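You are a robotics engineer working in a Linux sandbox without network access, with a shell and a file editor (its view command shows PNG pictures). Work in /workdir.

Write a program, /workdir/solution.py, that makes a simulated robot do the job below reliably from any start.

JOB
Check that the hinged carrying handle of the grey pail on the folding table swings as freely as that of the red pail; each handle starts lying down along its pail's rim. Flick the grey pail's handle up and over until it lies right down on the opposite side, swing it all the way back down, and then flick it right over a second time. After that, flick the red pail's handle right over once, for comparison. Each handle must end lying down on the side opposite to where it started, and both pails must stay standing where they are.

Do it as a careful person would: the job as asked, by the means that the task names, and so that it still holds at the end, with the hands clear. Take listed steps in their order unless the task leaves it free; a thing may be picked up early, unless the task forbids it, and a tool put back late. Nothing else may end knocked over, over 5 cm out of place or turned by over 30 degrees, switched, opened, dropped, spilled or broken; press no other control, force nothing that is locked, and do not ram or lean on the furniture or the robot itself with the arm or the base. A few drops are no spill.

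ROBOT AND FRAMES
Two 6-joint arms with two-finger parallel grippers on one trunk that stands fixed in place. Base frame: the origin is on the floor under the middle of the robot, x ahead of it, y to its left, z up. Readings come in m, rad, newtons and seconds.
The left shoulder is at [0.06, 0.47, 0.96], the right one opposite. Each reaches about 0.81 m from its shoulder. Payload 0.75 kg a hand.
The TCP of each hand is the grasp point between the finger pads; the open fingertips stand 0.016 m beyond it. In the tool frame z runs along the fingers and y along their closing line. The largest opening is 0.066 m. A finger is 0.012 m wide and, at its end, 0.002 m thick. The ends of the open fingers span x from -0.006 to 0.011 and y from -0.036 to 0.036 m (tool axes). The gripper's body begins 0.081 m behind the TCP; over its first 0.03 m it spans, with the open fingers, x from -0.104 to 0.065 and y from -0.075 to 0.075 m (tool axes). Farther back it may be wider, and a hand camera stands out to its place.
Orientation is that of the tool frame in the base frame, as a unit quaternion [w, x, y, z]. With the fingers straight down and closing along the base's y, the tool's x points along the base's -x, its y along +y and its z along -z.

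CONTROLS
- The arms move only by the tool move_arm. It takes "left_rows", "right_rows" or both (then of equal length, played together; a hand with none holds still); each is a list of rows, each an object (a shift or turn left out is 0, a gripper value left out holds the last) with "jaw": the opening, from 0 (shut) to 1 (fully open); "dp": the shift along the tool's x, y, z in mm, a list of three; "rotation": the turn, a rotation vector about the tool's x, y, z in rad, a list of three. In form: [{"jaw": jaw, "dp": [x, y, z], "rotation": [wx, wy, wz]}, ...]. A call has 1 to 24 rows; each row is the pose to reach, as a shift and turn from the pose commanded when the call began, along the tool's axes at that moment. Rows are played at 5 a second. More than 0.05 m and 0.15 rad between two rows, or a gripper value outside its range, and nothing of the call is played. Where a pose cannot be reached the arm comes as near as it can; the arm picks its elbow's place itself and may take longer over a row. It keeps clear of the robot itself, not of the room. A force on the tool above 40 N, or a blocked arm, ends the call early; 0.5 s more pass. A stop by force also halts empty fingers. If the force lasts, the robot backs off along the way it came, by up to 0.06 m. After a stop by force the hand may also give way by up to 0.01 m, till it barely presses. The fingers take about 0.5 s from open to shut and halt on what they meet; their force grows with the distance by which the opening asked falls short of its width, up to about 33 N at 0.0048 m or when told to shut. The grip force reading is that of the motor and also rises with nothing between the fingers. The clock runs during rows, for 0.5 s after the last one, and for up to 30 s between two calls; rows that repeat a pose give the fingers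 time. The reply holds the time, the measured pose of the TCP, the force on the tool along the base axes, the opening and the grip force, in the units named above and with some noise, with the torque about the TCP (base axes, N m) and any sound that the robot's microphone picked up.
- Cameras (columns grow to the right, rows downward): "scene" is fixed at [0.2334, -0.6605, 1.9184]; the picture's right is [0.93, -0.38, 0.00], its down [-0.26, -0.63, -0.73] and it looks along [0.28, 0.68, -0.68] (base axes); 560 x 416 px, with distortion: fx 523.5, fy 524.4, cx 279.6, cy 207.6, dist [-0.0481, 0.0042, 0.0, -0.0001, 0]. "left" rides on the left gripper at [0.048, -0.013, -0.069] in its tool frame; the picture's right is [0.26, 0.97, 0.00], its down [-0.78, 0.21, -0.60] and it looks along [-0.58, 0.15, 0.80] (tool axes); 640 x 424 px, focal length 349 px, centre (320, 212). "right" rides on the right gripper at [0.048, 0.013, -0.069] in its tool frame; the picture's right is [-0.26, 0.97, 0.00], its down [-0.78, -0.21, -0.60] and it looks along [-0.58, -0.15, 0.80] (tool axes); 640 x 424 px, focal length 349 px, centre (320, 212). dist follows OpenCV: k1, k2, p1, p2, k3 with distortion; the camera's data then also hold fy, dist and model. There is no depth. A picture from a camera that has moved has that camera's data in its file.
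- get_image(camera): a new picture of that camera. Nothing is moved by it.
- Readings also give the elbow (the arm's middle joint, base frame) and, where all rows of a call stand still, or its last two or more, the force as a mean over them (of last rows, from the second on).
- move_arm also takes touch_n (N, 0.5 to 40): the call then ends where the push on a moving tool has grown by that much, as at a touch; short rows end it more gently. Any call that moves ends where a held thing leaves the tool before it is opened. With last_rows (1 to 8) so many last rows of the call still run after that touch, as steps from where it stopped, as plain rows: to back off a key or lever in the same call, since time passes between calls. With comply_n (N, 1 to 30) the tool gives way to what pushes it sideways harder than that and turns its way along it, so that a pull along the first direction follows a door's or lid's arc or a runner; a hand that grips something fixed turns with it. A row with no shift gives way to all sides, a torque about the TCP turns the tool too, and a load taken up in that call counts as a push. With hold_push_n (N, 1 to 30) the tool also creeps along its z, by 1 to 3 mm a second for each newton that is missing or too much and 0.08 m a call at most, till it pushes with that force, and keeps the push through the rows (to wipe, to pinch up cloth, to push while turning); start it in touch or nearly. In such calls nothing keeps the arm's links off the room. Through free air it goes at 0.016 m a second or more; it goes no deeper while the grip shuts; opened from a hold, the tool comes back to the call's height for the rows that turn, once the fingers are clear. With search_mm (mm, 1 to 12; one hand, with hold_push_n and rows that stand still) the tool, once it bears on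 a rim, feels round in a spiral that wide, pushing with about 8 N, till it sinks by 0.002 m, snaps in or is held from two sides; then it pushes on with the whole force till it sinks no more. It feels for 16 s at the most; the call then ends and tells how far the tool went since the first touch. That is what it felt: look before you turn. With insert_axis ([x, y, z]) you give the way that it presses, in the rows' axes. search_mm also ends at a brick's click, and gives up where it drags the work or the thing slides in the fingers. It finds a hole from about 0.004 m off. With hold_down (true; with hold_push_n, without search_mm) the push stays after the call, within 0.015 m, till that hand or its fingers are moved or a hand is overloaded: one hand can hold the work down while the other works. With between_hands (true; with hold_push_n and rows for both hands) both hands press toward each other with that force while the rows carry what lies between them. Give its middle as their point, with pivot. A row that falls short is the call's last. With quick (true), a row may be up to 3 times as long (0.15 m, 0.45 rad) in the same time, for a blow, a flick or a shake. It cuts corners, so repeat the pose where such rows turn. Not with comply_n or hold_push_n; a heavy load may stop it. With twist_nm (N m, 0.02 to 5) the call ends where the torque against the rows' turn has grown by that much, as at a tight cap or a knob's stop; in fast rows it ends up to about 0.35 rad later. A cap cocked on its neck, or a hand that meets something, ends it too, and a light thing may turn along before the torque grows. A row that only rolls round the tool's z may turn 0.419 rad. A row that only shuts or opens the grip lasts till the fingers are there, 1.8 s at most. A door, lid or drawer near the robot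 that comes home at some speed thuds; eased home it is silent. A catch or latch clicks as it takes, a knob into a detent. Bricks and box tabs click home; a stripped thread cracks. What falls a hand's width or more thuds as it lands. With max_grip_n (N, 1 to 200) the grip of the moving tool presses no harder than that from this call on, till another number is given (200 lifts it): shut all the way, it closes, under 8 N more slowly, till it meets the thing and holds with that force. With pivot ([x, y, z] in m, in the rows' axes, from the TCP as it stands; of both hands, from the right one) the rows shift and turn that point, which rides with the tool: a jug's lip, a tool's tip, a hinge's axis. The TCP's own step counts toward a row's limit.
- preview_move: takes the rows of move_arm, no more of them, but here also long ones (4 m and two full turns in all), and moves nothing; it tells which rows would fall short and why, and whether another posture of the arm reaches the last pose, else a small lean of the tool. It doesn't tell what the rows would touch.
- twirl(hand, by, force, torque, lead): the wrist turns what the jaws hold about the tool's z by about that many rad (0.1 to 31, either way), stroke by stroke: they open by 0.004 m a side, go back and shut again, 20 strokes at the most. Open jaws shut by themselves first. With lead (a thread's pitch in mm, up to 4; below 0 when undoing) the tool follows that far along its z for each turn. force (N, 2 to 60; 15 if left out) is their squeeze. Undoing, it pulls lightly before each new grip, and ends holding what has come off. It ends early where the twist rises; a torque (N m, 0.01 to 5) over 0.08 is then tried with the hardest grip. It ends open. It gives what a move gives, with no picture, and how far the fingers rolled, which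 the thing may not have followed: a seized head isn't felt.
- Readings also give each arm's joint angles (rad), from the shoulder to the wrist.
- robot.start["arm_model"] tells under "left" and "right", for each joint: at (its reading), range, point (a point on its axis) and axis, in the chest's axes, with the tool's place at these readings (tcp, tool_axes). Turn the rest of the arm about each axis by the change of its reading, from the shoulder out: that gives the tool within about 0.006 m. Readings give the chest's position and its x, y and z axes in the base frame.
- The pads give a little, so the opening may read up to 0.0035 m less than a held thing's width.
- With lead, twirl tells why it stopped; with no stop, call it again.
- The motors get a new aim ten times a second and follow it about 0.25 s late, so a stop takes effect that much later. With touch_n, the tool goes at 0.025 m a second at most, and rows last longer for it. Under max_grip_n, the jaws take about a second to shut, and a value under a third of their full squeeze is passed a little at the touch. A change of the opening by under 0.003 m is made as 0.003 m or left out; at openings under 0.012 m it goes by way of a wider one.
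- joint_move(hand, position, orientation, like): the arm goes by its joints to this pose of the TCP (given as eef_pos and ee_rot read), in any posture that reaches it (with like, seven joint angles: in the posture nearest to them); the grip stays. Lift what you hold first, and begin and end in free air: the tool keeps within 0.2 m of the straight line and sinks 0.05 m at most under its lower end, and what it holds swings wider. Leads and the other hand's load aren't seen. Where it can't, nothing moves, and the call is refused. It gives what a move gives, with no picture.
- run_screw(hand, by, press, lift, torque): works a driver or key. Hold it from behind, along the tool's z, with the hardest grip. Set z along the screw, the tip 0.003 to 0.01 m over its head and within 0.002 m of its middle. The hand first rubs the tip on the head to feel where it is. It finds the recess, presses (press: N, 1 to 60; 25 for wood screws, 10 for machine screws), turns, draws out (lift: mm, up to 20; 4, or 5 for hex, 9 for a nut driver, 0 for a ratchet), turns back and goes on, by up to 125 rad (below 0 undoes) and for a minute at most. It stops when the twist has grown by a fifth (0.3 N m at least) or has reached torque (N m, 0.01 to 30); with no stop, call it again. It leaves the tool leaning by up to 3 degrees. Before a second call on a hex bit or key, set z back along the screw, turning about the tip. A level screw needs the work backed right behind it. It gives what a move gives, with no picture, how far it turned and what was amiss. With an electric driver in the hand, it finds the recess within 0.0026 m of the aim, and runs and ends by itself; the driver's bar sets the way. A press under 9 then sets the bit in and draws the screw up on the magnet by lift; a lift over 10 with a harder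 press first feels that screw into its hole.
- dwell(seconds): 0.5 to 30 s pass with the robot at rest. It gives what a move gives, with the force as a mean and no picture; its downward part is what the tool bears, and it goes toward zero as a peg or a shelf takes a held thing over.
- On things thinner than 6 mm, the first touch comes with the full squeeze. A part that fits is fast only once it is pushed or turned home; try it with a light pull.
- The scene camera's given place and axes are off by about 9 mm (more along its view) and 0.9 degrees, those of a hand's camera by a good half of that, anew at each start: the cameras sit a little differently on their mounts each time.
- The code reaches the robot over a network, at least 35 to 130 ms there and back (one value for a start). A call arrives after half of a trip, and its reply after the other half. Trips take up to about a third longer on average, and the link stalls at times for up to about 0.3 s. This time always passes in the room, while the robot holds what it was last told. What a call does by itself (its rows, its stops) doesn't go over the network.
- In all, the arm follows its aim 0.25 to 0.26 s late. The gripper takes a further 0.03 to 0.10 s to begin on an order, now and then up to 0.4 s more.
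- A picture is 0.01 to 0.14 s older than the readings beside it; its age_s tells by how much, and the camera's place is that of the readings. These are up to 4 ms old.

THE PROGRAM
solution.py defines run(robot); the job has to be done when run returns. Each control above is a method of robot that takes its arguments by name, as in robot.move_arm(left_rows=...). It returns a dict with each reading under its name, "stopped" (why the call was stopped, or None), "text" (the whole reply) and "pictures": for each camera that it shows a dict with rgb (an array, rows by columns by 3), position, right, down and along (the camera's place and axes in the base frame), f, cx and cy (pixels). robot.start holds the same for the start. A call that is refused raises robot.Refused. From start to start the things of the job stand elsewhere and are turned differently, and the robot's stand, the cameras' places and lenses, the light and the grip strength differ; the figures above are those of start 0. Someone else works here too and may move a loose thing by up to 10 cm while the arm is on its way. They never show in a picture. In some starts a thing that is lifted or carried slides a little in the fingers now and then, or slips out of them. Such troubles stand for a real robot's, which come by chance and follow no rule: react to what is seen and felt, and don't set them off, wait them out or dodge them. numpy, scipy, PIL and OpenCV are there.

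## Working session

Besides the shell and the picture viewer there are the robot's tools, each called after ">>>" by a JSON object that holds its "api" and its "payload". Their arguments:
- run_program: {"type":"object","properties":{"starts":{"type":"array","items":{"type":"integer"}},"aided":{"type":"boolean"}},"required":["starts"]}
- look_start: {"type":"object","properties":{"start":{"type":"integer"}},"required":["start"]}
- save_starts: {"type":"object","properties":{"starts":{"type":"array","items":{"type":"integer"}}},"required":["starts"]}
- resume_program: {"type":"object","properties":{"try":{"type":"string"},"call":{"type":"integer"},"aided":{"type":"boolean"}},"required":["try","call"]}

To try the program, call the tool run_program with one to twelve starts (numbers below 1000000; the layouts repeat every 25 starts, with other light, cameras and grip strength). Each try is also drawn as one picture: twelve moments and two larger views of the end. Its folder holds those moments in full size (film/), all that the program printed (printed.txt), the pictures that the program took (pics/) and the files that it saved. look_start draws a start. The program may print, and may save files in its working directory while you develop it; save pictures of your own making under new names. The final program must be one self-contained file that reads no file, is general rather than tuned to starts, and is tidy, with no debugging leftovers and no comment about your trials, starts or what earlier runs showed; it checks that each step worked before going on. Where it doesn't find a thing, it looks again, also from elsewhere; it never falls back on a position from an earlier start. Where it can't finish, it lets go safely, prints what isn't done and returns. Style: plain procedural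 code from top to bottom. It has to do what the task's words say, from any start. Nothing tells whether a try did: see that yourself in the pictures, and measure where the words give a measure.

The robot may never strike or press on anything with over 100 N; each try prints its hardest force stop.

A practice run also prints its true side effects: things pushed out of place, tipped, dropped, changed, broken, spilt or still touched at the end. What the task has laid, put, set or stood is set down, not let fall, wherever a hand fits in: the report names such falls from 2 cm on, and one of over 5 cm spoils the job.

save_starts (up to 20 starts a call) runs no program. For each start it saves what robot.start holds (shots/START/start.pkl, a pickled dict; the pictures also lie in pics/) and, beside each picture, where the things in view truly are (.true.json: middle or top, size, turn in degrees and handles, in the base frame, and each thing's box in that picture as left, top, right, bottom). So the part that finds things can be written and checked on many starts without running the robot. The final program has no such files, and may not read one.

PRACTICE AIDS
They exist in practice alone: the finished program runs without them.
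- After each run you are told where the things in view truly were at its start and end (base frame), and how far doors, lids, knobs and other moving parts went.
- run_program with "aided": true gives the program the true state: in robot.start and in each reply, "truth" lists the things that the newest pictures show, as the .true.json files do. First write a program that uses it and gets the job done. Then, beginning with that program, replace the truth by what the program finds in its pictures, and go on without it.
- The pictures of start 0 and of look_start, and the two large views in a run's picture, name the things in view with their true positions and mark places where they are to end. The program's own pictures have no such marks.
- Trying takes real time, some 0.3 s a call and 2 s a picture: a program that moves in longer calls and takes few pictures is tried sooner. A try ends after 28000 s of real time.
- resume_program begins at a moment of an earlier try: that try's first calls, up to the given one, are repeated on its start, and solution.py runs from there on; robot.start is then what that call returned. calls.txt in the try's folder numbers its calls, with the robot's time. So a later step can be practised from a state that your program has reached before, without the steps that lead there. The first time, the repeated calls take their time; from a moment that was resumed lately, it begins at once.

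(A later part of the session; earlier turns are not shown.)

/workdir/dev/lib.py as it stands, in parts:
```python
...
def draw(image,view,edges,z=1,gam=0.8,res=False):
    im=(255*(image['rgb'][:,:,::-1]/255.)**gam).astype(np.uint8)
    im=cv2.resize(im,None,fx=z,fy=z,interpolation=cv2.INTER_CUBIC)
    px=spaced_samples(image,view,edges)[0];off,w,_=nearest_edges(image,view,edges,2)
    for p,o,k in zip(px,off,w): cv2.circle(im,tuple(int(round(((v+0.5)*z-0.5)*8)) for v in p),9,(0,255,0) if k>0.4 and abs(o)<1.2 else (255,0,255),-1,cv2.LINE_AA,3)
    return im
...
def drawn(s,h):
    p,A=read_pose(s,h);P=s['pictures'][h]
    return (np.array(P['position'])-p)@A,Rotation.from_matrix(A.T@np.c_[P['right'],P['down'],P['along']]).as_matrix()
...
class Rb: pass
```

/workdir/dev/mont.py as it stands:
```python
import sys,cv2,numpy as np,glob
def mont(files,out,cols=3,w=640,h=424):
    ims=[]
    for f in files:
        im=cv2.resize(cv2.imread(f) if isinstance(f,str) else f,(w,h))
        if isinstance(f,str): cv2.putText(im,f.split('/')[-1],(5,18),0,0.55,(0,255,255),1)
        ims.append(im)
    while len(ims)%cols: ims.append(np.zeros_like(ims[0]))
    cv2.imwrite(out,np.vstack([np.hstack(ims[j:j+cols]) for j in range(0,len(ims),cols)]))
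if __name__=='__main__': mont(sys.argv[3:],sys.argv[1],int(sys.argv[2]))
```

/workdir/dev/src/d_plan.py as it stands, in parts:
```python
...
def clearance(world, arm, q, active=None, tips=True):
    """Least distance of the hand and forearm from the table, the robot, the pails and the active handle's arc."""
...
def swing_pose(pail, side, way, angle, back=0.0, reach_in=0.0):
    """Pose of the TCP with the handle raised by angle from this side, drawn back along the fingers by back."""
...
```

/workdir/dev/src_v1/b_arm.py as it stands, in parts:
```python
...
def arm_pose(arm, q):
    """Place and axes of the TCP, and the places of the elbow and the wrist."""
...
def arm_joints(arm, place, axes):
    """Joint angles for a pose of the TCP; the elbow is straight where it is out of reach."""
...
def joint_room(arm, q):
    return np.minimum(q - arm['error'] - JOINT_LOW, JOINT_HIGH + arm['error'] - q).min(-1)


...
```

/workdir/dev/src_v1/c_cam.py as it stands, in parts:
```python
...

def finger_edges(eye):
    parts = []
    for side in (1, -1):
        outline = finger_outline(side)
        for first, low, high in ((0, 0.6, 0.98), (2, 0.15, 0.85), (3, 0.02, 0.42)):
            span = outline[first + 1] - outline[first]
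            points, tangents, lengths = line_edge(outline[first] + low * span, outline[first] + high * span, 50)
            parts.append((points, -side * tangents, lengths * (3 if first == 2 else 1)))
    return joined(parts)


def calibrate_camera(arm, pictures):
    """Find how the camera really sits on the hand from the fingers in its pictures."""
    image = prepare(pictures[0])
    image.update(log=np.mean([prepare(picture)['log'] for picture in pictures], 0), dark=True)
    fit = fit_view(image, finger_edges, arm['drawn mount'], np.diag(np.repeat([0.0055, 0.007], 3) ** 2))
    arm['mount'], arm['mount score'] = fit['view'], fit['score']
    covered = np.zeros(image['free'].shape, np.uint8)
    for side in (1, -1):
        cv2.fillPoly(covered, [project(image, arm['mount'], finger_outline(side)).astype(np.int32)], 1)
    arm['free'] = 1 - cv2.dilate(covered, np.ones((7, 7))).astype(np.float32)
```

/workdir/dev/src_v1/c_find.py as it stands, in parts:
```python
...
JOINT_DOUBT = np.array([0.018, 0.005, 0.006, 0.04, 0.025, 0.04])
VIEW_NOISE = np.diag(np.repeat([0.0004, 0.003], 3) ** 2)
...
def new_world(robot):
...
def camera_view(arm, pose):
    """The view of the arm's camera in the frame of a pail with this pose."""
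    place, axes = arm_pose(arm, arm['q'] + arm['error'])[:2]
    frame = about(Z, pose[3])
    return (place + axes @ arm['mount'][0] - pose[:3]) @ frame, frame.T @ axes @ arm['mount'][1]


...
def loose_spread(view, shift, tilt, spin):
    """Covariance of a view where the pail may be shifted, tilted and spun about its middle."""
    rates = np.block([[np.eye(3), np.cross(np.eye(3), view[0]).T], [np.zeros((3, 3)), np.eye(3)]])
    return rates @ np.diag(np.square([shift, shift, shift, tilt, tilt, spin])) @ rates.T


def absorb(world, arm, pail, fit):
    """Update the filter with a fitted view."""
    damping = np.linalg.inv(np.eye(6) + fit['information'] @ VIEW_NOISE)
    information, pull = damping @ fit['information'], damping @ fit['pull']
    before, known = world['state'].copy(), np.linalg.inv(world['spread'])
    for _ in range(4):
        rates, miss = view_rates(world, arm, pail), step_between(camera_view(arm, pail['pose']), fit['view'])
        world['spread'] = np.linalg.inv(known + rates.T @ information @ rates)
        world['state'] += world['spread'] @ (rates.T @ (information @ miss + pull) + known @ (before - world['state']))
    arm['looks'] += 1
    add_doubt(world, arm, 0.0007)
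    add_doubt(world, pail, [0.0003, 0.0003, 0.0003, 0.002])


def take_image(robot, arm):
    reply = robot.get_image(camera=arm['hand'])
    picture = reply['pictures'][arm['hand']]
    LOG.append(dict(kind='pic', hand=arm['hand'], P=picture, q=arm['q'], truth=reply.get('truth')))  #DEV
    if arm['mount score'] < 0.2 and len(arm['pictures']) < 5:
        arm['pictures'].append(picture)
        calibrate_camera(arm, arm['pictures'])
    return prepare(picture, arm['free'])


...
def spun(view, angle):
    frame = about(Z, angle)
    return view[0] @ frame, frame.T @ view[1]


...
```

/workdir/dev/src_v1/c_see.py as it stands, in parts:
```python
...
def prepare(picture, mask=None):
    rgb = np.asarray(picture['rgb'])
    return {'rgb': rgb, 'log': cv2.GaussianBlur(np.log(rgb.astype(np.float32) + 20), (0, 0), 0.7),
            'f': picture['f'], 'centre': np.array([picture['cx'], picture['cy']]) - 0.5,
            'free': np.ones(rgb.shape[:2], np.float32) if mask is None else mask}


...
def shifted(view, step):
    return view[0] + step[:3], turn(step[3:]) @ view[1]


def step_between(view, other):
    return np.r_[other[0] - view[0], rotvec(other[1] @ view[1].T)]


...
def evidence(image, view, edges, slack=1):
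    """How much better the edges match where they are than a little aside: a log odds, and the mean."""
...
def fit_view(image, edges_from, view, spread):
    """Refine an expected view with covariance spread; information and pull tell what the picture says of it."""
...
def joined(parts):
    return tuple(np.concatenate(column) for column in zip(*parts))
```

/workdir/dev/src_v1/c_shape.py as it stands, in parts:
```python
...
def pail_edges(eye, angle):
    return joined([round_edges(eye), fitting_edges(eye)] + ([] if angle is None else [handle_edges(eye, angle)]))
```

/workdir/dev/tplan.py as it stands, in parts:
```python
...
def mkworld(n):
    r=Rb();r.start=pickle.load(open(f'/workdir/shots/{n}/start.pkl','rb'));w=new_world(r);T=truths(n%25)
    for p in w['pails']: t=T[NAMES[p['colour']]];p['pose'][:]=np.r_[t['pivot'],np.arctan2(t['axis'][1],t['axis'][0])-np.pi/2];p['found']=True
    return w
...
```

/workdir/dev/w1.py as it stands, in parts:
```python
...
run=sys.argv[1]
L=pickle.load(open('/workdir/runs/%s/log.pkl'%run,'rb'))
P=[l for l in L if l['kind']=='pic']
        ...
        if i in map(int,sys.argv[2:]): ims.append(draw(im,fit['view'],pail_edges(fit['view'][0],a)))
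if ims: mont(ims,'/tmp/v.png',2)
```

>>> {"api": "run_program", "payload": {"starts": [3,6,13], "aided": true}}

```text
start 3: the program ran to its end; ended at 398 s after 157 calls; force stops 0; side effects: none; picture: runs/019_start3/film.png
truly, at the start (base frame, m): well pail handle middle [0.672, 0.149, 1.094], turned to 93.0 degrees (shut 93.0, open -93.0); flush pail handle middle [0.685, -0.14, 1.094], turned to 93.0 degrees (shut 93.0, open -93.0); flush pail middle [0.576, -0.178, 1.0], turned 109.0 degrees
truly, at the end (base frame, m): well pail handle middle [0.443, 0.139, 1.094], turned to -93.0 degrees (shut 93.0, open -93.0); flush pail handle middle [0.452, -0.218, 1.094], turned to -93.0 degrees (shut 93.0, open -93.0); flush pail middle [0.562, -0.184, 1.0], turned 107.0 degrees
truly, parts that move: well pail handle turns from 93 (shut) to -93 (open) degrees: 93 at the start, -93 to 93 on the way, -93 at the end; flush pail handle turns from 93 (shut) to -93 (open) degrees: 93 at the start, -93 to 93 on the way, -93 at the end
Done: flick the grey pail's handle over
Done: swing the grey pail's handle back
Done: flick the grey pail's handle over a second time
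Done: flick the red pail's handle over

start 6: the program ran to its end; ended at 192 s after 69 calls; force stops 0; side effects: none; picture: runs/019_start6/film.png
truly, at the start (base frame, m): well pail handle middle [0.686, 0.119, 1.094], turned to 93.0 degrees (shut 93.0, open -93.0); flush pail handle middle [0.647, -0.198, 1.094], turned to 93.0 degrees (shut 93.0, open -93.0); flush pail middle [0.532, -0.187, 1.0], turned 85.0 degrees
truly, at the end (base frame, m): well pail handle middle [0.68, 0.123, 1.094], turned to 93.0 degrees (shut 93.0, open -93.0); flush pail handle middle [0.647, -0.198, 1.094], turned to 93.0 degrees (shut 93.0, open -93.0); flush pail middle [0.532, -0.187, 1.0], turned 85.0 degrees; well pail middle [0.568, 0.154, 1.0], turned 75.0 degrees
truly, parts that move: well pail handle turns from 93 (shut) to -93 (open) degrees: 93 at the start, 52 to 93 on the way, 93 at the end; flush pail handle turns from 93 (shut) to -93 (open) degrees: 93 at the start, 93 to 93 on the way, 93 at the end
Not done: flick the grey pail's handle over
Not done: swing the grey pail's handle back
Not done: flick the grey pail's handle over a second time
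Not done: flick the red pail's handle over

start 13: the program ran to its end; ended at 440 s after 188 calls; force stops 0; side effects: none; picture: runs/019_start13/film.png
truly, at the start (base frame, m): well pail handle middle [0.655, 0.226, 1.094], turned to 93.0 degrees (shut 93.0, open -93.0); flush pail handle middle [0.665, -0.084, 1.094], turned to 93.0 degrees (shut 93.0, open -93.0); well pail middle [0.54, 0.212, 1.0], turned 97.0 degrees
truly, at the end (base frame, m): well pail handle middle [0.426, 0.203, 1.094], turned to -93.0 degrees (shut 93.0, open -93.0); flush pail handle middle [0.666, -0.107, 1.094], turned to 93.0 degrees (shut 93.0, open -93.0); well pail middle [0.541, 0.214, 1.0], turned 96.0 degrees; flush pail middle [0.562, -0.156, 1.0], turned 116.0 degrees
truly, parts that move: well pail handle turns from 93 (shut) to -93 (open) degrees: 93 at the start, -93 to 93 on the way, -93 at the end; flush pail handle turns from 93 (shut) to -93 (open) degrees: 93 at the start, 74.1 to 93 on the way, 93 at the end
Done: flick the grey pail's handle over
Done: swing the grey pail's handle back
Done: flick the grey pail's handle over a second time
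Not done: flick the red pail's handle over
```

```bash
cd /workdir/dev; python sm.py 019
```

```text
== 019_start13 3 done
  #2 grey 1 l 1-1 47 11 4 49 23 61 12 15 19 | s0.19 r120.3 s0.21/r120.5 h15.1 [45:46 1mm -1] [70:70 1mm -1] ->a183 true 183 d1mm -1
  #10 grey -1 l 1-1 55 3 6 55 47 49 18 16 23 | s0.18 r120.9 s0.20/r120.7 h15.9 [45:45 1mm +0] [70:70 1mm +0] ->a-3 true -3 d1mm +0
  #18 grey 1 l 1-1 45 13 0 45 32 34 15 12 11 | s0.21 r120.6 s0.22/r119.5 h16.1 [45:44 1mm +0] [70:70 0mm +0] ->a183 true 183 d0mm +0
  #27 red 1 l 11 18 24 4 29 19 64 2 -31 -28 | s0.22 r120.9 s0.23/r122.2 h-2.0 ->a-3 true -3 d2mm -1
  #33 red 1 l 11 24 17 8 30 23 59 10 -35 -30 | s0.20 r118.9 s0.21/r120.1 h14.0 [45:-3 6mm +2] [70:-3 6mm +2] ->a-3 true -3 d11mm +2
  #41 red 1 l 11 21 21 1 37 22 49 11 -27 -26 | s0.19 r117.8 s0.20/r120.6 h12.4 [45:-3 3mm -6] [70:-3 3mm -6] ->a-3 true -3 d1mm -6
  #52 red 1 r -11 25 14 2 24 5 64 10 -31 -30 | s0.23 r118.7 s0.19/r121.0 h15.8 [45:-3 5mm -3] [70:-3 5mm -3] ->a-3 true -3 d5mm -3
  #60 red 1 r -11 25 19 0 26 7 39 10 -28 -14 | s0.22 r118.8 s0.17/r119.4 h14.0 [45:-3 5mm -1] [70:-3 5mm -1] ->a-3 true -3 d5mm -1
  #68 red 1 r -11 23 25 0 26 10 40 3 -29 -13 | s0.20 r118.6 s0.17/r125.1 h18.5 [45:-3 3mm +4] [70:-3 3mm +4] ->a-3 true -3 d3mm +4
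  total {'grey': '2mm -1', 'red': '13mm -5'} pics 75
== 019_start3 4 done
  #2 grey 1 l 1-1 42 16 0 51 17 60 21 6 7 | s0.14 r118.1 s0.22/r122.4 h14.3 [45:43 2mm -1] [70:72 2mm -1] ->a183 true 183 d2mm -1
  #10 grey -1 l 1-1 49 9 9 60 57 55 20 24 28 | s0.17 r120.0 s0.21/r119.3 h16.0 [45:45 2mm +0] [70:70 2mm +0] ->a-2 true -3 d3mm +0
  #18 grey 1 l 1-1 40 18 0 44 11 56 14 16 2 | s0.17 r120.7 s0.23/r121.9 h14.3 [45:50 4mm -2] [70:72 2mm -1] ->a183 true 183 d2mm -1
    angle off #29 red 3.0 -3.0
  #30 red 1 r -11 27 21 5 29 8 42 8 -25 -19 | s0.17 r120.1 s0.22/r120.1 h18.4 [45:37 5mm +0] [70:-3 6mm +0] ->a-3 true -3 d6mm +0
  #38 red 1 r -11 27 23 6 26 9 34 7 -19 -21 | s0.21 r120.1 s0.15/r123.1 h14.8 [45:-3 4mm -1] [70:-3 4mm -1] ->a-3 true -3 d4mm -1
  #46 red 1 r -11 29 23 6 35 7 37 25 -32 -15 | s0.20 r121.4 s0.22/r120.5 h16.6 [45:44 1mm +1] [70:-3 7mm -3] ->a-3 true -3 d7mm -3
  #54 red 1 r -11 31 27 4 37 5 31 13 -20 -15 | s0.22 r120.5 s0.23/r119.5 h14.6 [45:44 2mm +1] [70:70 0mm +1] ->a183 true 183 d2mm +3
  total {'grey': '3mm -2', 'red': '15mm -1'} pics 61
== 019_start6 0 done
  #2 grey 1 l 1-1 27 23 4 31 12 37 12 -35 -5 | s0.08 r184.1 ->a-3 true -3 d0mm +0
  #4 grey 1 l 1-1 25 25 3 27 13 29 -2 -15 -22 | s0.06 r181.1 ->a-3 true -3 d0mm +0
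  #6 grey 1 l 1-1 25 23 16 33 5 43 6 -29 -9 | s0.11 r186.7 ->a-3 true -3 d0mm +0
  #8 grey 1 l 1-1 22 26 0 38 6 32 8 -15 -15 | s0.12 r191.0 ->a-1 true -3 d0mm +0
  #11 grey 1 l 1-1 30 21 0 26 5 45 9 -35 -7 | s0.23 r121.5 u29 s0.16/r120.8 h10.9 [45:38 3mm -1] [70:-3 9mm +2] ->a-2 true -3 d9mm +2
  #19 grey 1 l 1-1 28 23 1 32 5 32 3 -10 -22 | s0.09 r184.7 ->a-2 true -3 d0mm +0
  #22 grey 1 l 1-1 30 25 5 31 5 32 11 -14 -25 | s0.24 r121.7 u27 s0.20/r120.5 h5.3 ->a-2 true -3 d3mm +1
  total {'grey': '8mm +3', 'red': '0mm +0'} pics 27
```

```bash
cd /workdir/dev; cat > t8.py <<'E'
from lib import *
W=pickle.load(open('worlds.pkl','rb'))
al,cr,hk=np.meshgrid(np.arange(14,63,2),np.arange(5,90,5),np.arange(-10,36,5),indexing='ij')
al,cr,hk=[np.radians(v.ravel()) for v in (al,cr,hk)]
for n,k,side in ((3,1,1),(6,0,1),(13,1,1),(12,1,1),(5,0,1)):
  w=W[n];p=w['pails'][k]
  for j,a in enumerate(w['arms']):
    for ch in itertools.product((1,-1),(1,-1)):
      rows=[]
      ways=np.c_[np.tile(ch,(len(al),1)),al,0*al,0*al,cr,cr,cr,hk,hk,hk]
      TH=np.radians([-8,10,25,35,45,55,65,75,90,105])
      pl,ax=swing_pose(p,side,ways,np.tile(TH,(len(al),1)))
      q=arm_joints(a,pl,ax)
      ok=(np.linalg.norm(arm_pose(a,q)[0]-pl,axis=-1)<1e-4)&(joint_room(a,q)>0.02)&(clearance(w,a,q,p,False)>0.003)
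      for hmin,cmin in ((10,20),(0,20),(0,5),(-10,5)):
        m=ok&((hk>np.radians(hmin-1))&(cr>np.radians(cmin-1)))[:,None]
        rows.append(np.degrees((m*al[:,None]).max(0)).round().astype(int))
      if rows[-1][:2].min()>0:
        print(n,p['colour'],'LR'[j],ch); print('  '+' |'.join(' '.join('%2d'%v for v in r) for r in rows))
E
python t8.py
```

```text
3 red R (-1, 1)
  32 38 38 38 38 38 38 38 32  0 |36 38 40 40 40 42 42 44 46 62 |36 38 40 40 40 42 42 44 46 62 |36 38 40 42 44 46 46 50 56 62
3 red R (-1, -1)
  30 26 34 36 36 36 30 28  0  0 |32 30 36 38 38 38 40 40 42 62 |32 30 36 38 38 38 40 40 42 62 |32 34 38 40 42 42 44 46 54 62
6 grey L (1, 1)
  32 24 36 38 38 38 38 32  0  0 |34 32 38 40 40 40 42 44 48 62 |34 32 38 40 40 40 42 44 48 62 |34 36 40 42 42 44 46 50 60 62
6 grey L (1, -1)
  34 38 40 40 40 40 40 40 38  0 |38 40 40 42 42 44 44 46 52 62 |38 40 40 42 42 44 44 46 52 62 |38 40 42 44 46 48 50 52 62 62
13 red L (1, 1)
  24 26 26 30 58 62 62 62 62 62 |28 30 30 32 60 62 62 62 62 62 |28 30 30 32 60 62 62 62 62 62 |30 30 32 32 60 62 62 62 62 62
13 red L (1, -1)
  16 14 14 14 60 62 62 62 62 62 |16 18 34 34 62 62 62 62 62 62 |16 18 34 34 62 62 62 62 62 62 |18 18 34 50 62 62 62 62 62 62
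13 red R (1, 1)
  16  0 18 18 16  0  0  0  0  0 |18 18 24 24 18 14  0  0  0  0 |18 18 24 24 18 14  0  0  0  0 |18 22 24 24 22 18 14  0  0  0
13 red R (1, -1)
  16 14 14 14  0  0  0  0  0  0 |18 18 20 26 22 20  0  0  0  0 |18 18 20 26 22 20  0  0  0  0 |18 26 28 28 28 28 22 14  0  0
13 red R (-1, 1)
  22 24 28 28 22 20  0  0  0  0 |24 28 30 30 30 24 22  0  0  0 |24 28 30 30 30 24 22  0  0  0 |24 28 30 32 32 32 30 24  0  0
13 red R (-1, -1)
  20  0 22 22 20 14  0  0  0  0 |22 20 26 26 22 18  0  0  0  0 |22 20 26 26 22 18  0  0  0  0 |22 24 28 30 26 26 22 16  0  0
12 red L (1, 1)
  20 22 24 20 16  0  0 40 44 46 |28 28 26 24 16  0  0 42 44 50 |28 28 26 24 16  0  0 42 44 50 |28 28 26 24 18 34 40 42 44 50
12 red R (1, 1)
   0 22 24 20 16  0  0 56  0  0 | 0 28 26 24 16  0 56 62  0 62 | 0 28 26 24 16  0 56 62  0 62 |22 28 26 24 50 58 62 62 62 62
12 red R (-1, 1)
  46 52 52 54 54 56 60 62  0  0 |50 52 54 56 58 60 62 62 62 62 |50 52 54 56 58 60 62 62 62 62 |52 54 56 58 60 62 62 62 62 62
12 red R (-1, -1)
  44 42 44 50 52 54 56 60  0  0 |48 42 50 52 54 56 60 62  0 62 |48 42 50 52 54 56 60 62  0 62 |48 48 52 54 58 60 62 62 62 62
5 grey L (1, 1)
  44 42 48 50 52 54 56 60 62 62 |48 42 50 52 54 56 60 62 62 62 |48 42 50 52 54 56 60 62 62 62 |48 48 52 54 58 60 62 62 62 62
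5 grey L (1, -1)
  48 52 52 54 54 56 60 62 62 62 |50 52 54 56 58 60 62 62 62 62 |50 52 54 56 58 60 62 62 62 62 |50 52 56 58 60 62 62 62 62 62
5 grey L (-1, 1)
  16 14  0  0  0  0  0  0  0  0 |18 18 18 16 18 18  0  0  0  0 |18 18 18 16 18 18  0  0  0  0 |18 24 26 26 28 22 20  0  0  0
5 grey L (-1, -1)
  14  0 14 16 14  0  0  0  0  0 |18 14 22 22 18  0  0  0  0  0 |18 14 22 22 18  0  0  0  0  0 |18 20 24 22 20 16  0  0  0  0
5 grey R (-1, 1)
  16 14  0  0  0 60 60 62 62 62 |18 18 34 54 56 60 62 62 62 62 |18 18 34 54 56 60 62 62 62 62 |18 28 52 56 60 60 62 62 62 62
5 grey R (-1, -1)
  28 30 26 22 16 58 58 60 62 62 |28 34 32 52 58 58 60 62 62 62 |28 34 32 52 58 58 60 62 62 62 |28 34 32 56 58 58 60 62 62 62
```

```bash
cd /workdir/dev; cat > v2.py <<'E'
from lib import *
run=sys.argv[1]
L=pickle.load(open('/workdir/runs/%s/log.pkl'%run,'rb'))
P=[l for l in L if l['kind']=='pic']
rb=Rb(); rb.start=L[0]['start']
world=new_world(rb)
ims=[]
for i in map(int,sys.argv[2:]):
    l=P[i];arm=world['arms'][l['hand']=='right'];im=prepare(l['P'],arm['free'])
    f=l.get('fits',[None])[-1]
    if f and f['view'] is not None: o=draw(im,f['view'],pail_edges(f['view'][0],f['angle']))
    else: o=(255*(im['rgb'][:,:,::-1]/255.)**0.8).astype(np.uint8)
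    cv2.putText(o,'#%d'%i,(5,20),0,0.6,(0,255,255),2); ims.append(o)
mont(ims,'/tmp/v.png',2)
E
python v2.py 019_start6 1 2 11 14; grep -E '^#(1|2|4|11|12|13|14|15) ' ../runs/019_start6/notes.txt | cut -c1-140
```

```text
#1 grey l inspect s0.25 T57 u0 a-3.0 pose [0.592 0.144 1.09 ] -16.0 err [  0.   7.   7.  36. -21.  33.] | true -3.0 [0.576, 0.154, 1.1] -18
#2 grey l track s0.08 T-3 u1 a-3.0 ekf r184.1 z-10.0 fit r184.0 z-10.7 drv[-0.5  0.6  2.4] | true -3.0 [0.576, 0.154, 1.1] -18
#4 grey l track s0.06 T-6 u7 a-3.0 ekf r181.1 z-0.9 fit r182.0 z-2.9 drv[-0.6  0.2 -0.5] | true -3.0 [0.576, 0.154, 1.1] -18
#11 grey l track s0.23 T23 u29 a-1.0 ekf r175.5 z-13.3 fit r174.9 z-13.6 drv[-1.8  0.6 -1.6] | true -3.0 [0.576, 0.154, 1.1] -18
#12 grey l track s0.28 T41 u10 a-1.0 ekf r141.9 z-10.2 fit r141.5 z-10.3 drv[ 0.9 -0.8  1. ] | true -3.0 [0.576, 0.154, 1.1] -18
#13 grey l track s0.24 T35 u5 a-1.0 ekf r127.3 z-11.6 fit r127.4 z-11.8 drv[-0.3 -1.2  0.7] | true -3.0 [0.576, 0.154, 1.1] -18
#14 grey l track s0.23 T29 u1 a-1.0 ekf r121.5 z-12.0 fit r121.5 z-12.2 drv[ 1.1 -0.1  0.3] | true -3.0 [0.576, 0.154, 1.1] -18
#15 grey l lift s0.16 T8 u3 a9.9 ekf r122.8 z11.9 fit r120.8 z5.7 drv[ 0.8  1.4 -4.2] | true 10.3 [0.576, 0.155, 1.1] -17
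```

View /tmp/v.png

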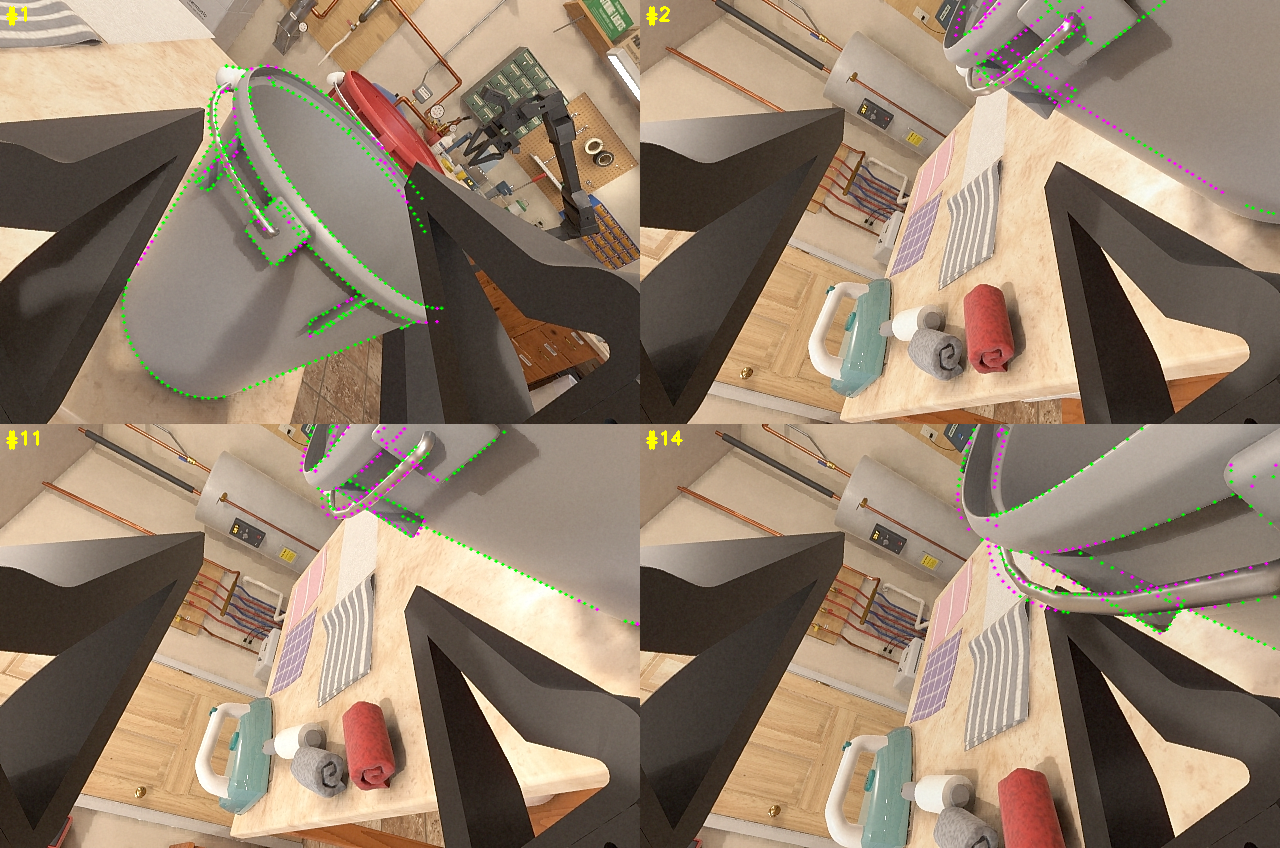

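```bash
cd /workdir/dev; cat > rf.py <<'E'
# independent refits of logged pictures -> /tmp/fits_<run>.pkl
from lib import *
for run in sys.argv[1:]:
    L=pickle.load(open('/workdir/runs/%s/log.pkl'%run,'rb'))
    P=[l for l in L if l['kind']=='pic']
    rb=Rb(); rb.start=L[0]['start']; world=new_world(rb); out=[]
    for i,l in enumerate(P):
        arm=world['arms'][l['hand']=='right'];im=prepare(l['P'],arm['free'])
        for f in l.get('fits',[]):
            if f['view'] is None or not f['true'] or f['tag'] not in('inspect','track','found'): continue
            t=f['true'];a=np.radians(90-t['now']);v=f['view'];yaw=np.arctan2(t['axis'][1],t['axis'][0])-np.pi/2
            if f['tag']=='found':
                arm['q']=l['q'];g=camera_view(arm,np.r_[t['pivot'],yaw]);v=spun(v,yaw)
            fit=max((fit_view(im,lambda e:pail_edges(e,a),v,loose_spread(v,s,4*s,5*s)) for s in(0.0015,0.003,0.006)),key=lambda f:f['total'])
            out.append(dict(i=i,hand=l['hand'],tag=f['tag'],name=f['name'],q=l['q'],fit=fit,pose=np.r_[t['pivot'],yaw],logged=f['view'],ekf=f['ekf']))
    for a in world['arms']: a.pop('pictures');a.pop('free')
    pickle.dump((world,out),open('/tmp/fits_%s.pkl'%run,'wb'))
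E
cat > ba3.py <<'E'
from lib import *
from scipy.optimize import least_squares
for run in sys.argv[2:]:
  world,out=pickle.load(open('/tmp/fits_%s.pkl'%run,'rb'))
  for arm in world['arms']:
    O=[o for o in out if o['hand']==arm['hand'] and o['fit']['score']>0.16]
    if len(O)<6: continue
    m0=arm['mount']
    def res(x,full=False):
        arm['error']=x[:6];arm['mount']=shifted(m0,x[6:12]);R=[];D=[]
        for o in O:
            arm['q']=o['q'];d=step_between(camera_view(arm,o['pose']+np.r_[x[12:15],0]),o['fit']['view'])
            C=np.linalg.inv(o['fit']['information']+np.eye(6)*1e3)+VIEW_NOISE+loose_spread(o['fit']['view'],0.0003,1e-5,0.005)
            R.append(np.linalg.solve(np.linalg.cholesky(C),d));D.append(d)
        if full: return np.array(R),np.array(D)
        return np.r_[np.ravel(R),x[:6]/JOINT_DOUBT,x[6:12]/np.repeat([ms,ms*2],3),x[12:15]/0.001]
    for ms in(1e-5,0.002):
        r=least_squares(res,np.zeros(15),x_scale=0.001,loss='soft_l1',f_scale=2);R,D=res(r.x,True)
        print(run,arm['hand'],'ms%.2f'%arm['mount score'],len(O),'x',(r.x*1e3).round().astype(int),'chi med %.1f'%np.median((R**2).sum(1)))
        if sys.argv[1]=='v': print('   ',' '.join('%d%s:%.0f'%(o['i'],o['tag'][0],c) for o,c in zip(O,(R**2).sum(1))))
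E
export OMP_NUM_THREADS=1; (python rf.py 019_start6 019_start3 & python rf.py 019_start13; wait); python ba3.py v 019_start6; python ba3.py n 019_start3 019_start13
```

```text
019_start6 left ms0.54 23 x [-31  22 -14  43 -24  27   0   0   0   0   0   0  17 -24 -11] chi med 12.0
    0f:5 0f:2 1i:112 2t:7 3i:64 4t:35 5i:65 6t:7 7i:65 8t:3 10i:31 11t:12 12t:11 13t:7 14t:13 18i:128 19t:6 21i:48 22t:8 23t:3 24t:5 25t:15 27i:91
019_start6 left ms0.54 23 x [-19   4  -7  45 -12  15   7   0 -19   0   2   0   3  -1   1] chi med 1.7
    0f:2 0f:2 1i:1 2t:2 3i:2 4t:3 5i:1 6t:1 7i:1 8t:2 10i:5 11t:1 12t:0 13t:1 14t:5 18i:1 19t:2 21i:2 22t:4 23t:2 24t:1 25t:5 27i:6
019_start3 left ms0.56 17 x [-33   0   0  87 -24  -4   0   0   0   0   0   0   4   1   1] chi med 2.0
019_start3 left ms0.56 17 x [-32  -1   2  87 -24  -2   0   1   1  -1   1   0   3   1   0] chi med 1.4
019_start3 right ms0.63 22 x [ -9   5 -10  30 -36 -62   0   0   0   0   0   0   9   3   1] chi med 6.4
019_start3 right ms0.63 22 x [ -8   7 -14  32 -34 -61   1   1  -1   2  -5  -1   8   3   2] chi med 6.1
019_start13 left ms0.60 34 x [  3  -3   9 -17   6  -4   0   0   0   0   0   0  -3  -2   0] chi med 5.7
019_start13 left ms0.60 34 x [  3  -2   8 -17   5  -4   0  -1   0  -4   3   0  -3  -2   0] chi med 4.0
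019_start13 right ms0.69 17 x [-2  1 -9 19 -4 27  0  0  0  0  0  0  1  3  3] chi med 3.3
019_start13 right ms0.69 17 x [-4  4 -6 22 -4 20  1  1 -1  3  1  0  1  1  2] chi med 3.1
```

```bash
cd /workdir/dev; cat > tc2.py <<'E'
from lib import *
rows=[]
for d in sorted(glob.glob('/workdir/shots/*'),key=lambda d:int(d.split('/')[-1])):
    n=int(d.split('/')[-1]);S=pickle.load(open(d+'/start.pkl','rb'))
    for h in('left','right'):
        m=drawn(S,h);im=prepare(S['pictures'][h]);im['dark']=True
        fs=[]
        for back in(0,-0.024,-0.012,0.012,0.024):
            v=(m[0]+back*m[1][:,2],m[1])
            f=fit_view(im,finger_edges,v,np.diag(np.repeat([0.0055,0.007],3)**2));fs.append(f)
        b=max(fs,key=lambda f:f['score'])
        st=step_between(m,b['view']);rows.append(np.r_[st[:3]@m[1],st[3:]@m[1]])
        dd=np.linalg.norm(b['view'][0]-fs[0]['view'][0])
        if dd>0.0015 or abs(rows[-1][2])>0.012: print(n,h,'f%.0f'%im['f'],(rows[-1]*1e3).round(1),'d%.1f'%(dd*1e3),[round(f['score'],2) for f in fs])
print(np.std(rows,0)*1e3,np.mean(rows,0)*1e3,np.abs(rows).max(0)*1e3)
E
python tc2.py
```

```text
6 left f349 [  3.5   4.8 -20.7  -0.5   2.4   0.1] d21.0 [np.float32(0.54), np.float32(0.65), np.float32(0.65), np.float32(0.54), np.float32(0.34)]
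10 right f349 [ 0.5  4.2 15.3  1.9 -0.  -8.3] d0.0 [np.float32(0.64), np.float32(0.21), np.float32(0.27), np.float32(0.64), np.float32(0.64)]
26 left f349 [ 0.5  0.3 12.5 -5.6 -4.1  1.5] d0.0 [np.float32(0.63), np.float32(0.28), np.float32(0.36), np.float32(0.63), np.float32(0.63)]
27 right f349 [ -2.5  -5.  -12.9   5.4  -1.1   8.3] d0.1 [np.float32(0.64), np.float32(0.64), np.float32(0.64), np.float32(0.64), np.float32(0.24)]
36 right f349 [-0.7  0.  18.7 -9.  -4.2  6.3] d16.4 [np.float32(0.24), np.float32(0.28), np.float32(0.24), np.float32(0.65), np.float32(0.65)]
53 left f349 [ 0.4 -5.  -3.2 -0.3 -5.8 10.7] d7.7 [np.float32(0.57), np.float32(0.57), np.float32(0.57), np.float32(0.59), np.float32(0.38)]
58 right f349 [ -3.2   2.6 -19.2   0.6  -3.5   2.8] d0.1 [np.float32(0.67), np.float32(0.67), np.float32(0.67), np.float32(0.53), np.float32(0.32)]
59 right f349 [-3.  -6.3 12.2 -2.8  0.8 -1.5] d0.0 [np.float32(0.64), np.float32(0.22), np.float32(0.29), np.float32(0.64), np.float32(0.64)]
78 left f349 [-0.9 -3.7  9.9 -2.5 -6.2  8.9] d7.6 [np.float32(0.59), np.float32(0.42), np.float32(0.59), np.float32(0.59), np.float32(0.59)]
[3.23 2.86 6.76 3.08 2.93 5.14] [ 0.24 -0.33  0.18 -0.86 -0.43  0.42] [10.16  7.74 20.71  9.02  8.94 17.2 ]
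```

```bash
cd /workdir/dev; cat > tc3.py <<'E'
from lib import *
ims=[]
for n,h in((53,'left'),(78,'left'),(6,'left')):
    S=pickle.load(open('/workdir/shots/%d/start.pkl'%n,'rb'))
    m=drawn(S,h);im=prepare(S['pictures'][h]);im['dark']=True
    fs=[fit_view(im,finger_edges,(m[0]+back*m[1][:,2],m[1]),np.diag(np.repeat([0.0055,0.007],3)**2)) for back in(0,-0.024,-0.012,0.012,0.024)]
    b=max(fs,key=lambda f:f['score'])
    for f in(fs[0],b):
        o=draw(im,f['view'],finger_edges(None),gam=0.5);st=step_between(m,f['view'])
        cv2.putText(o,'%d %.3f %s'%(n,f['score'],(np.r_[st[:3]@m[1],st[3:]@m[1]]*1e3).round()),(5,20),0,0.6,(0,0,255),2);ims.append(o)
mont(ims,'/tmp/v.png',2)
E
python tc3.py
```

```text
(no output)
```

View /tmp/v.png

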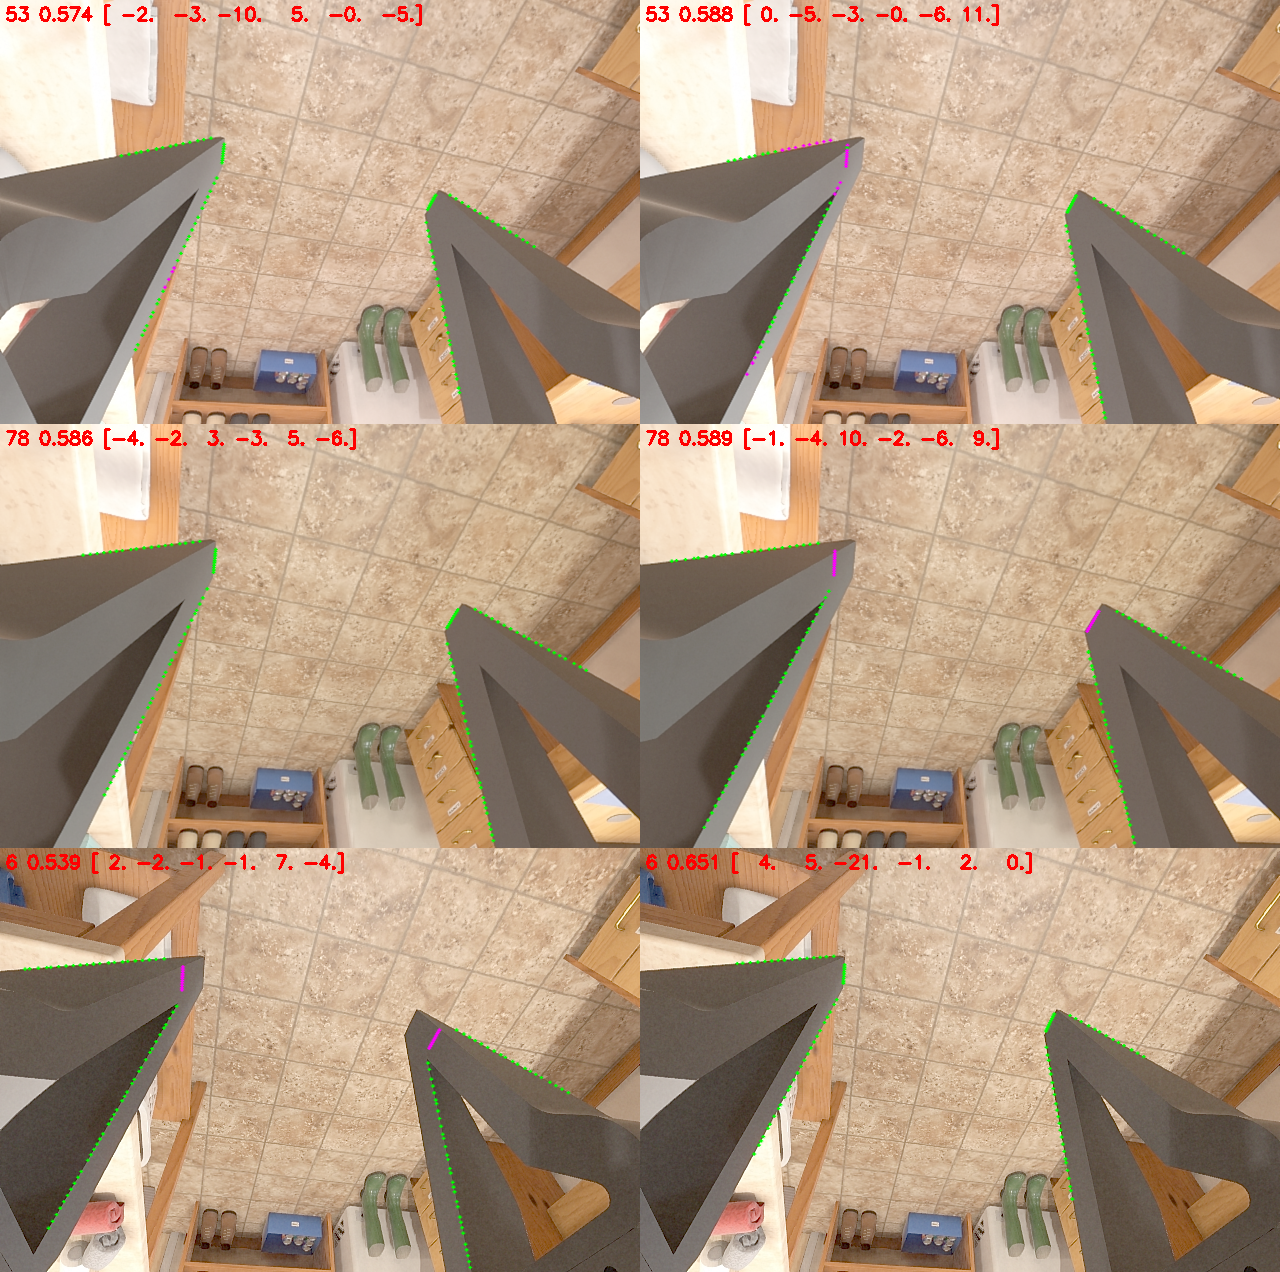

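```bash
cd /workdir/dev; python - <<'E'
s=open('src/c_cam.py').read()
def rep(a,b):
    global s
    assert s.count(a)==1,(a,s.count(a))
    s=s.replace(a,b)
rep("def finger_edges(eye):","def finger_edges():")
rep("    return joined(parts)\n","    return parts\n")
rep("""    fit = fit_view(image, finger_edges, arm['drawn mount'], np.diag(np.repeat([0.0055, 0.007], 3) ** 2))
    arm['mount'], arm['mount score'] = fit['view'], fit['score']
""","""    (place, axes), edges = arm['drawn mount'], finger_edges()
    spread = np.diag(np.repeat([0.0045, 0.006], 3) ** 2)
    mounts = [fit_view(image, lambda eye: joined(edges), (place + shift * axes[:, 2], axes), spread)['view']
              for shift in np.linspace(-0.024, 0.024, 7)]
    worst = [min(evidence(image, mount, edge)[0] for edge in edges) for mount in mounts]
    arm['mount'], arm['mount score'] = mounts[np.argmax(worst)], max(worst)
    arm['dbg'] = worst, mounts  #DEV
""")
open('src/c_cam.py','w').write(s)
s=open('src/c_find.py').read()
rep("arm['mount score'] < 0.2 and","arm['mount score'] < 2 and")
open('src/c_find.py','w').write(s)
E
cat > tc2.py <<'E'
from lib import *
rows=[];sc=[]
for d in sorted(glob.glob('/workdir/shots/*'),key=lambda d:int(d.split('/')[-1])):
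    n=int(d.split('/')[-1]);S=pickle.load(open(d+'/start.pkl','rb'))
    for h in('left','right'):
        arm={'drawn mount':drawn(S,h)};calibrate_camera(arm,[S['pictures'][h]]);m=arm['drawn mount']
        st=step_between(m,arm['mount']);rows.append(np.r_[st[:3]@m[1],st[3:]@m[1]])
        w,ms=arm['dbg'];same=[np.linalg.norm(x[0]-arm['mount'][0])<0.0015 for x in ms]
        other=max([a for a,b in zip(w,same) if not b],default=-9);sc.append((arm['mount score'],other,sum(same)))
        if arm['mount score']<3.5 or other>1 or sum(same)<2: print(n,h,(rows[-1]*1e3).round(1),np.round(w,1),sum(same))
print(np.std(rows,0)*1e3,np.mean(rows,0)*1e3,np.abs(rows).max(0)*1e3);print(np.percentile(sc,[0,5,50,95,100],axis=0).T)
E
python tc2.py
```

```text
8 right [-4.1  0.3 -6.2 -2.8  0.6 -6.1] [ 3.4  3.4  3.4  3.3  3.3 -1.  -1. ] 5
11 right [-3.1  0.8 -7.5 -1.1 -1.2  6.5] [ 3.2  3.2  3.2  3.3  3.3 -1.1 -1.2] 5
27 left [ -3.2  -4.1 -11.2  -2.5   1.1   5.4] [ 3.3  3.4  3.4  3.4 -1.5 -1.5 -2.7] 4
28 left [ 1.4  3.  -4.6 -1.4 -0.   0.1] [-1.   3.3  3.3  3.3  3.3 -0.7 -0.7] 4
37 right [  2.1  -3.1 -11.4   2.3   2.    4.1] [ 3.2  3.2  3.2  3.2 -1.1 -1.3 -1.4] 4
38 left [ 1.9 -7.7 -6.2 -1.3  1.1  6.3] [-1.6  3.   3.   3.   3.  -1.6 -2.6] 4
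53 left [ -2.4  -3.2 -10.2   4.1  -0.6  -4.6] [ 3.   3.   3.   3.  -0.5 -1.4 -1.8] 4
[3.27 2.83 6.78 2.71 2.47 4.88] [ 0.18 -0.28  0.05 -0.62 -0.21  0.12] [10.12  7.71 20.71  7.88  6.99 16.47]
[[ 3.03  3.43  4.47  5.4   6.3 ]
 [-3.16 -2.26 -1.26 -0.46  0.45]
 [ 3.    3.    4.    5.    5.  ]]
```

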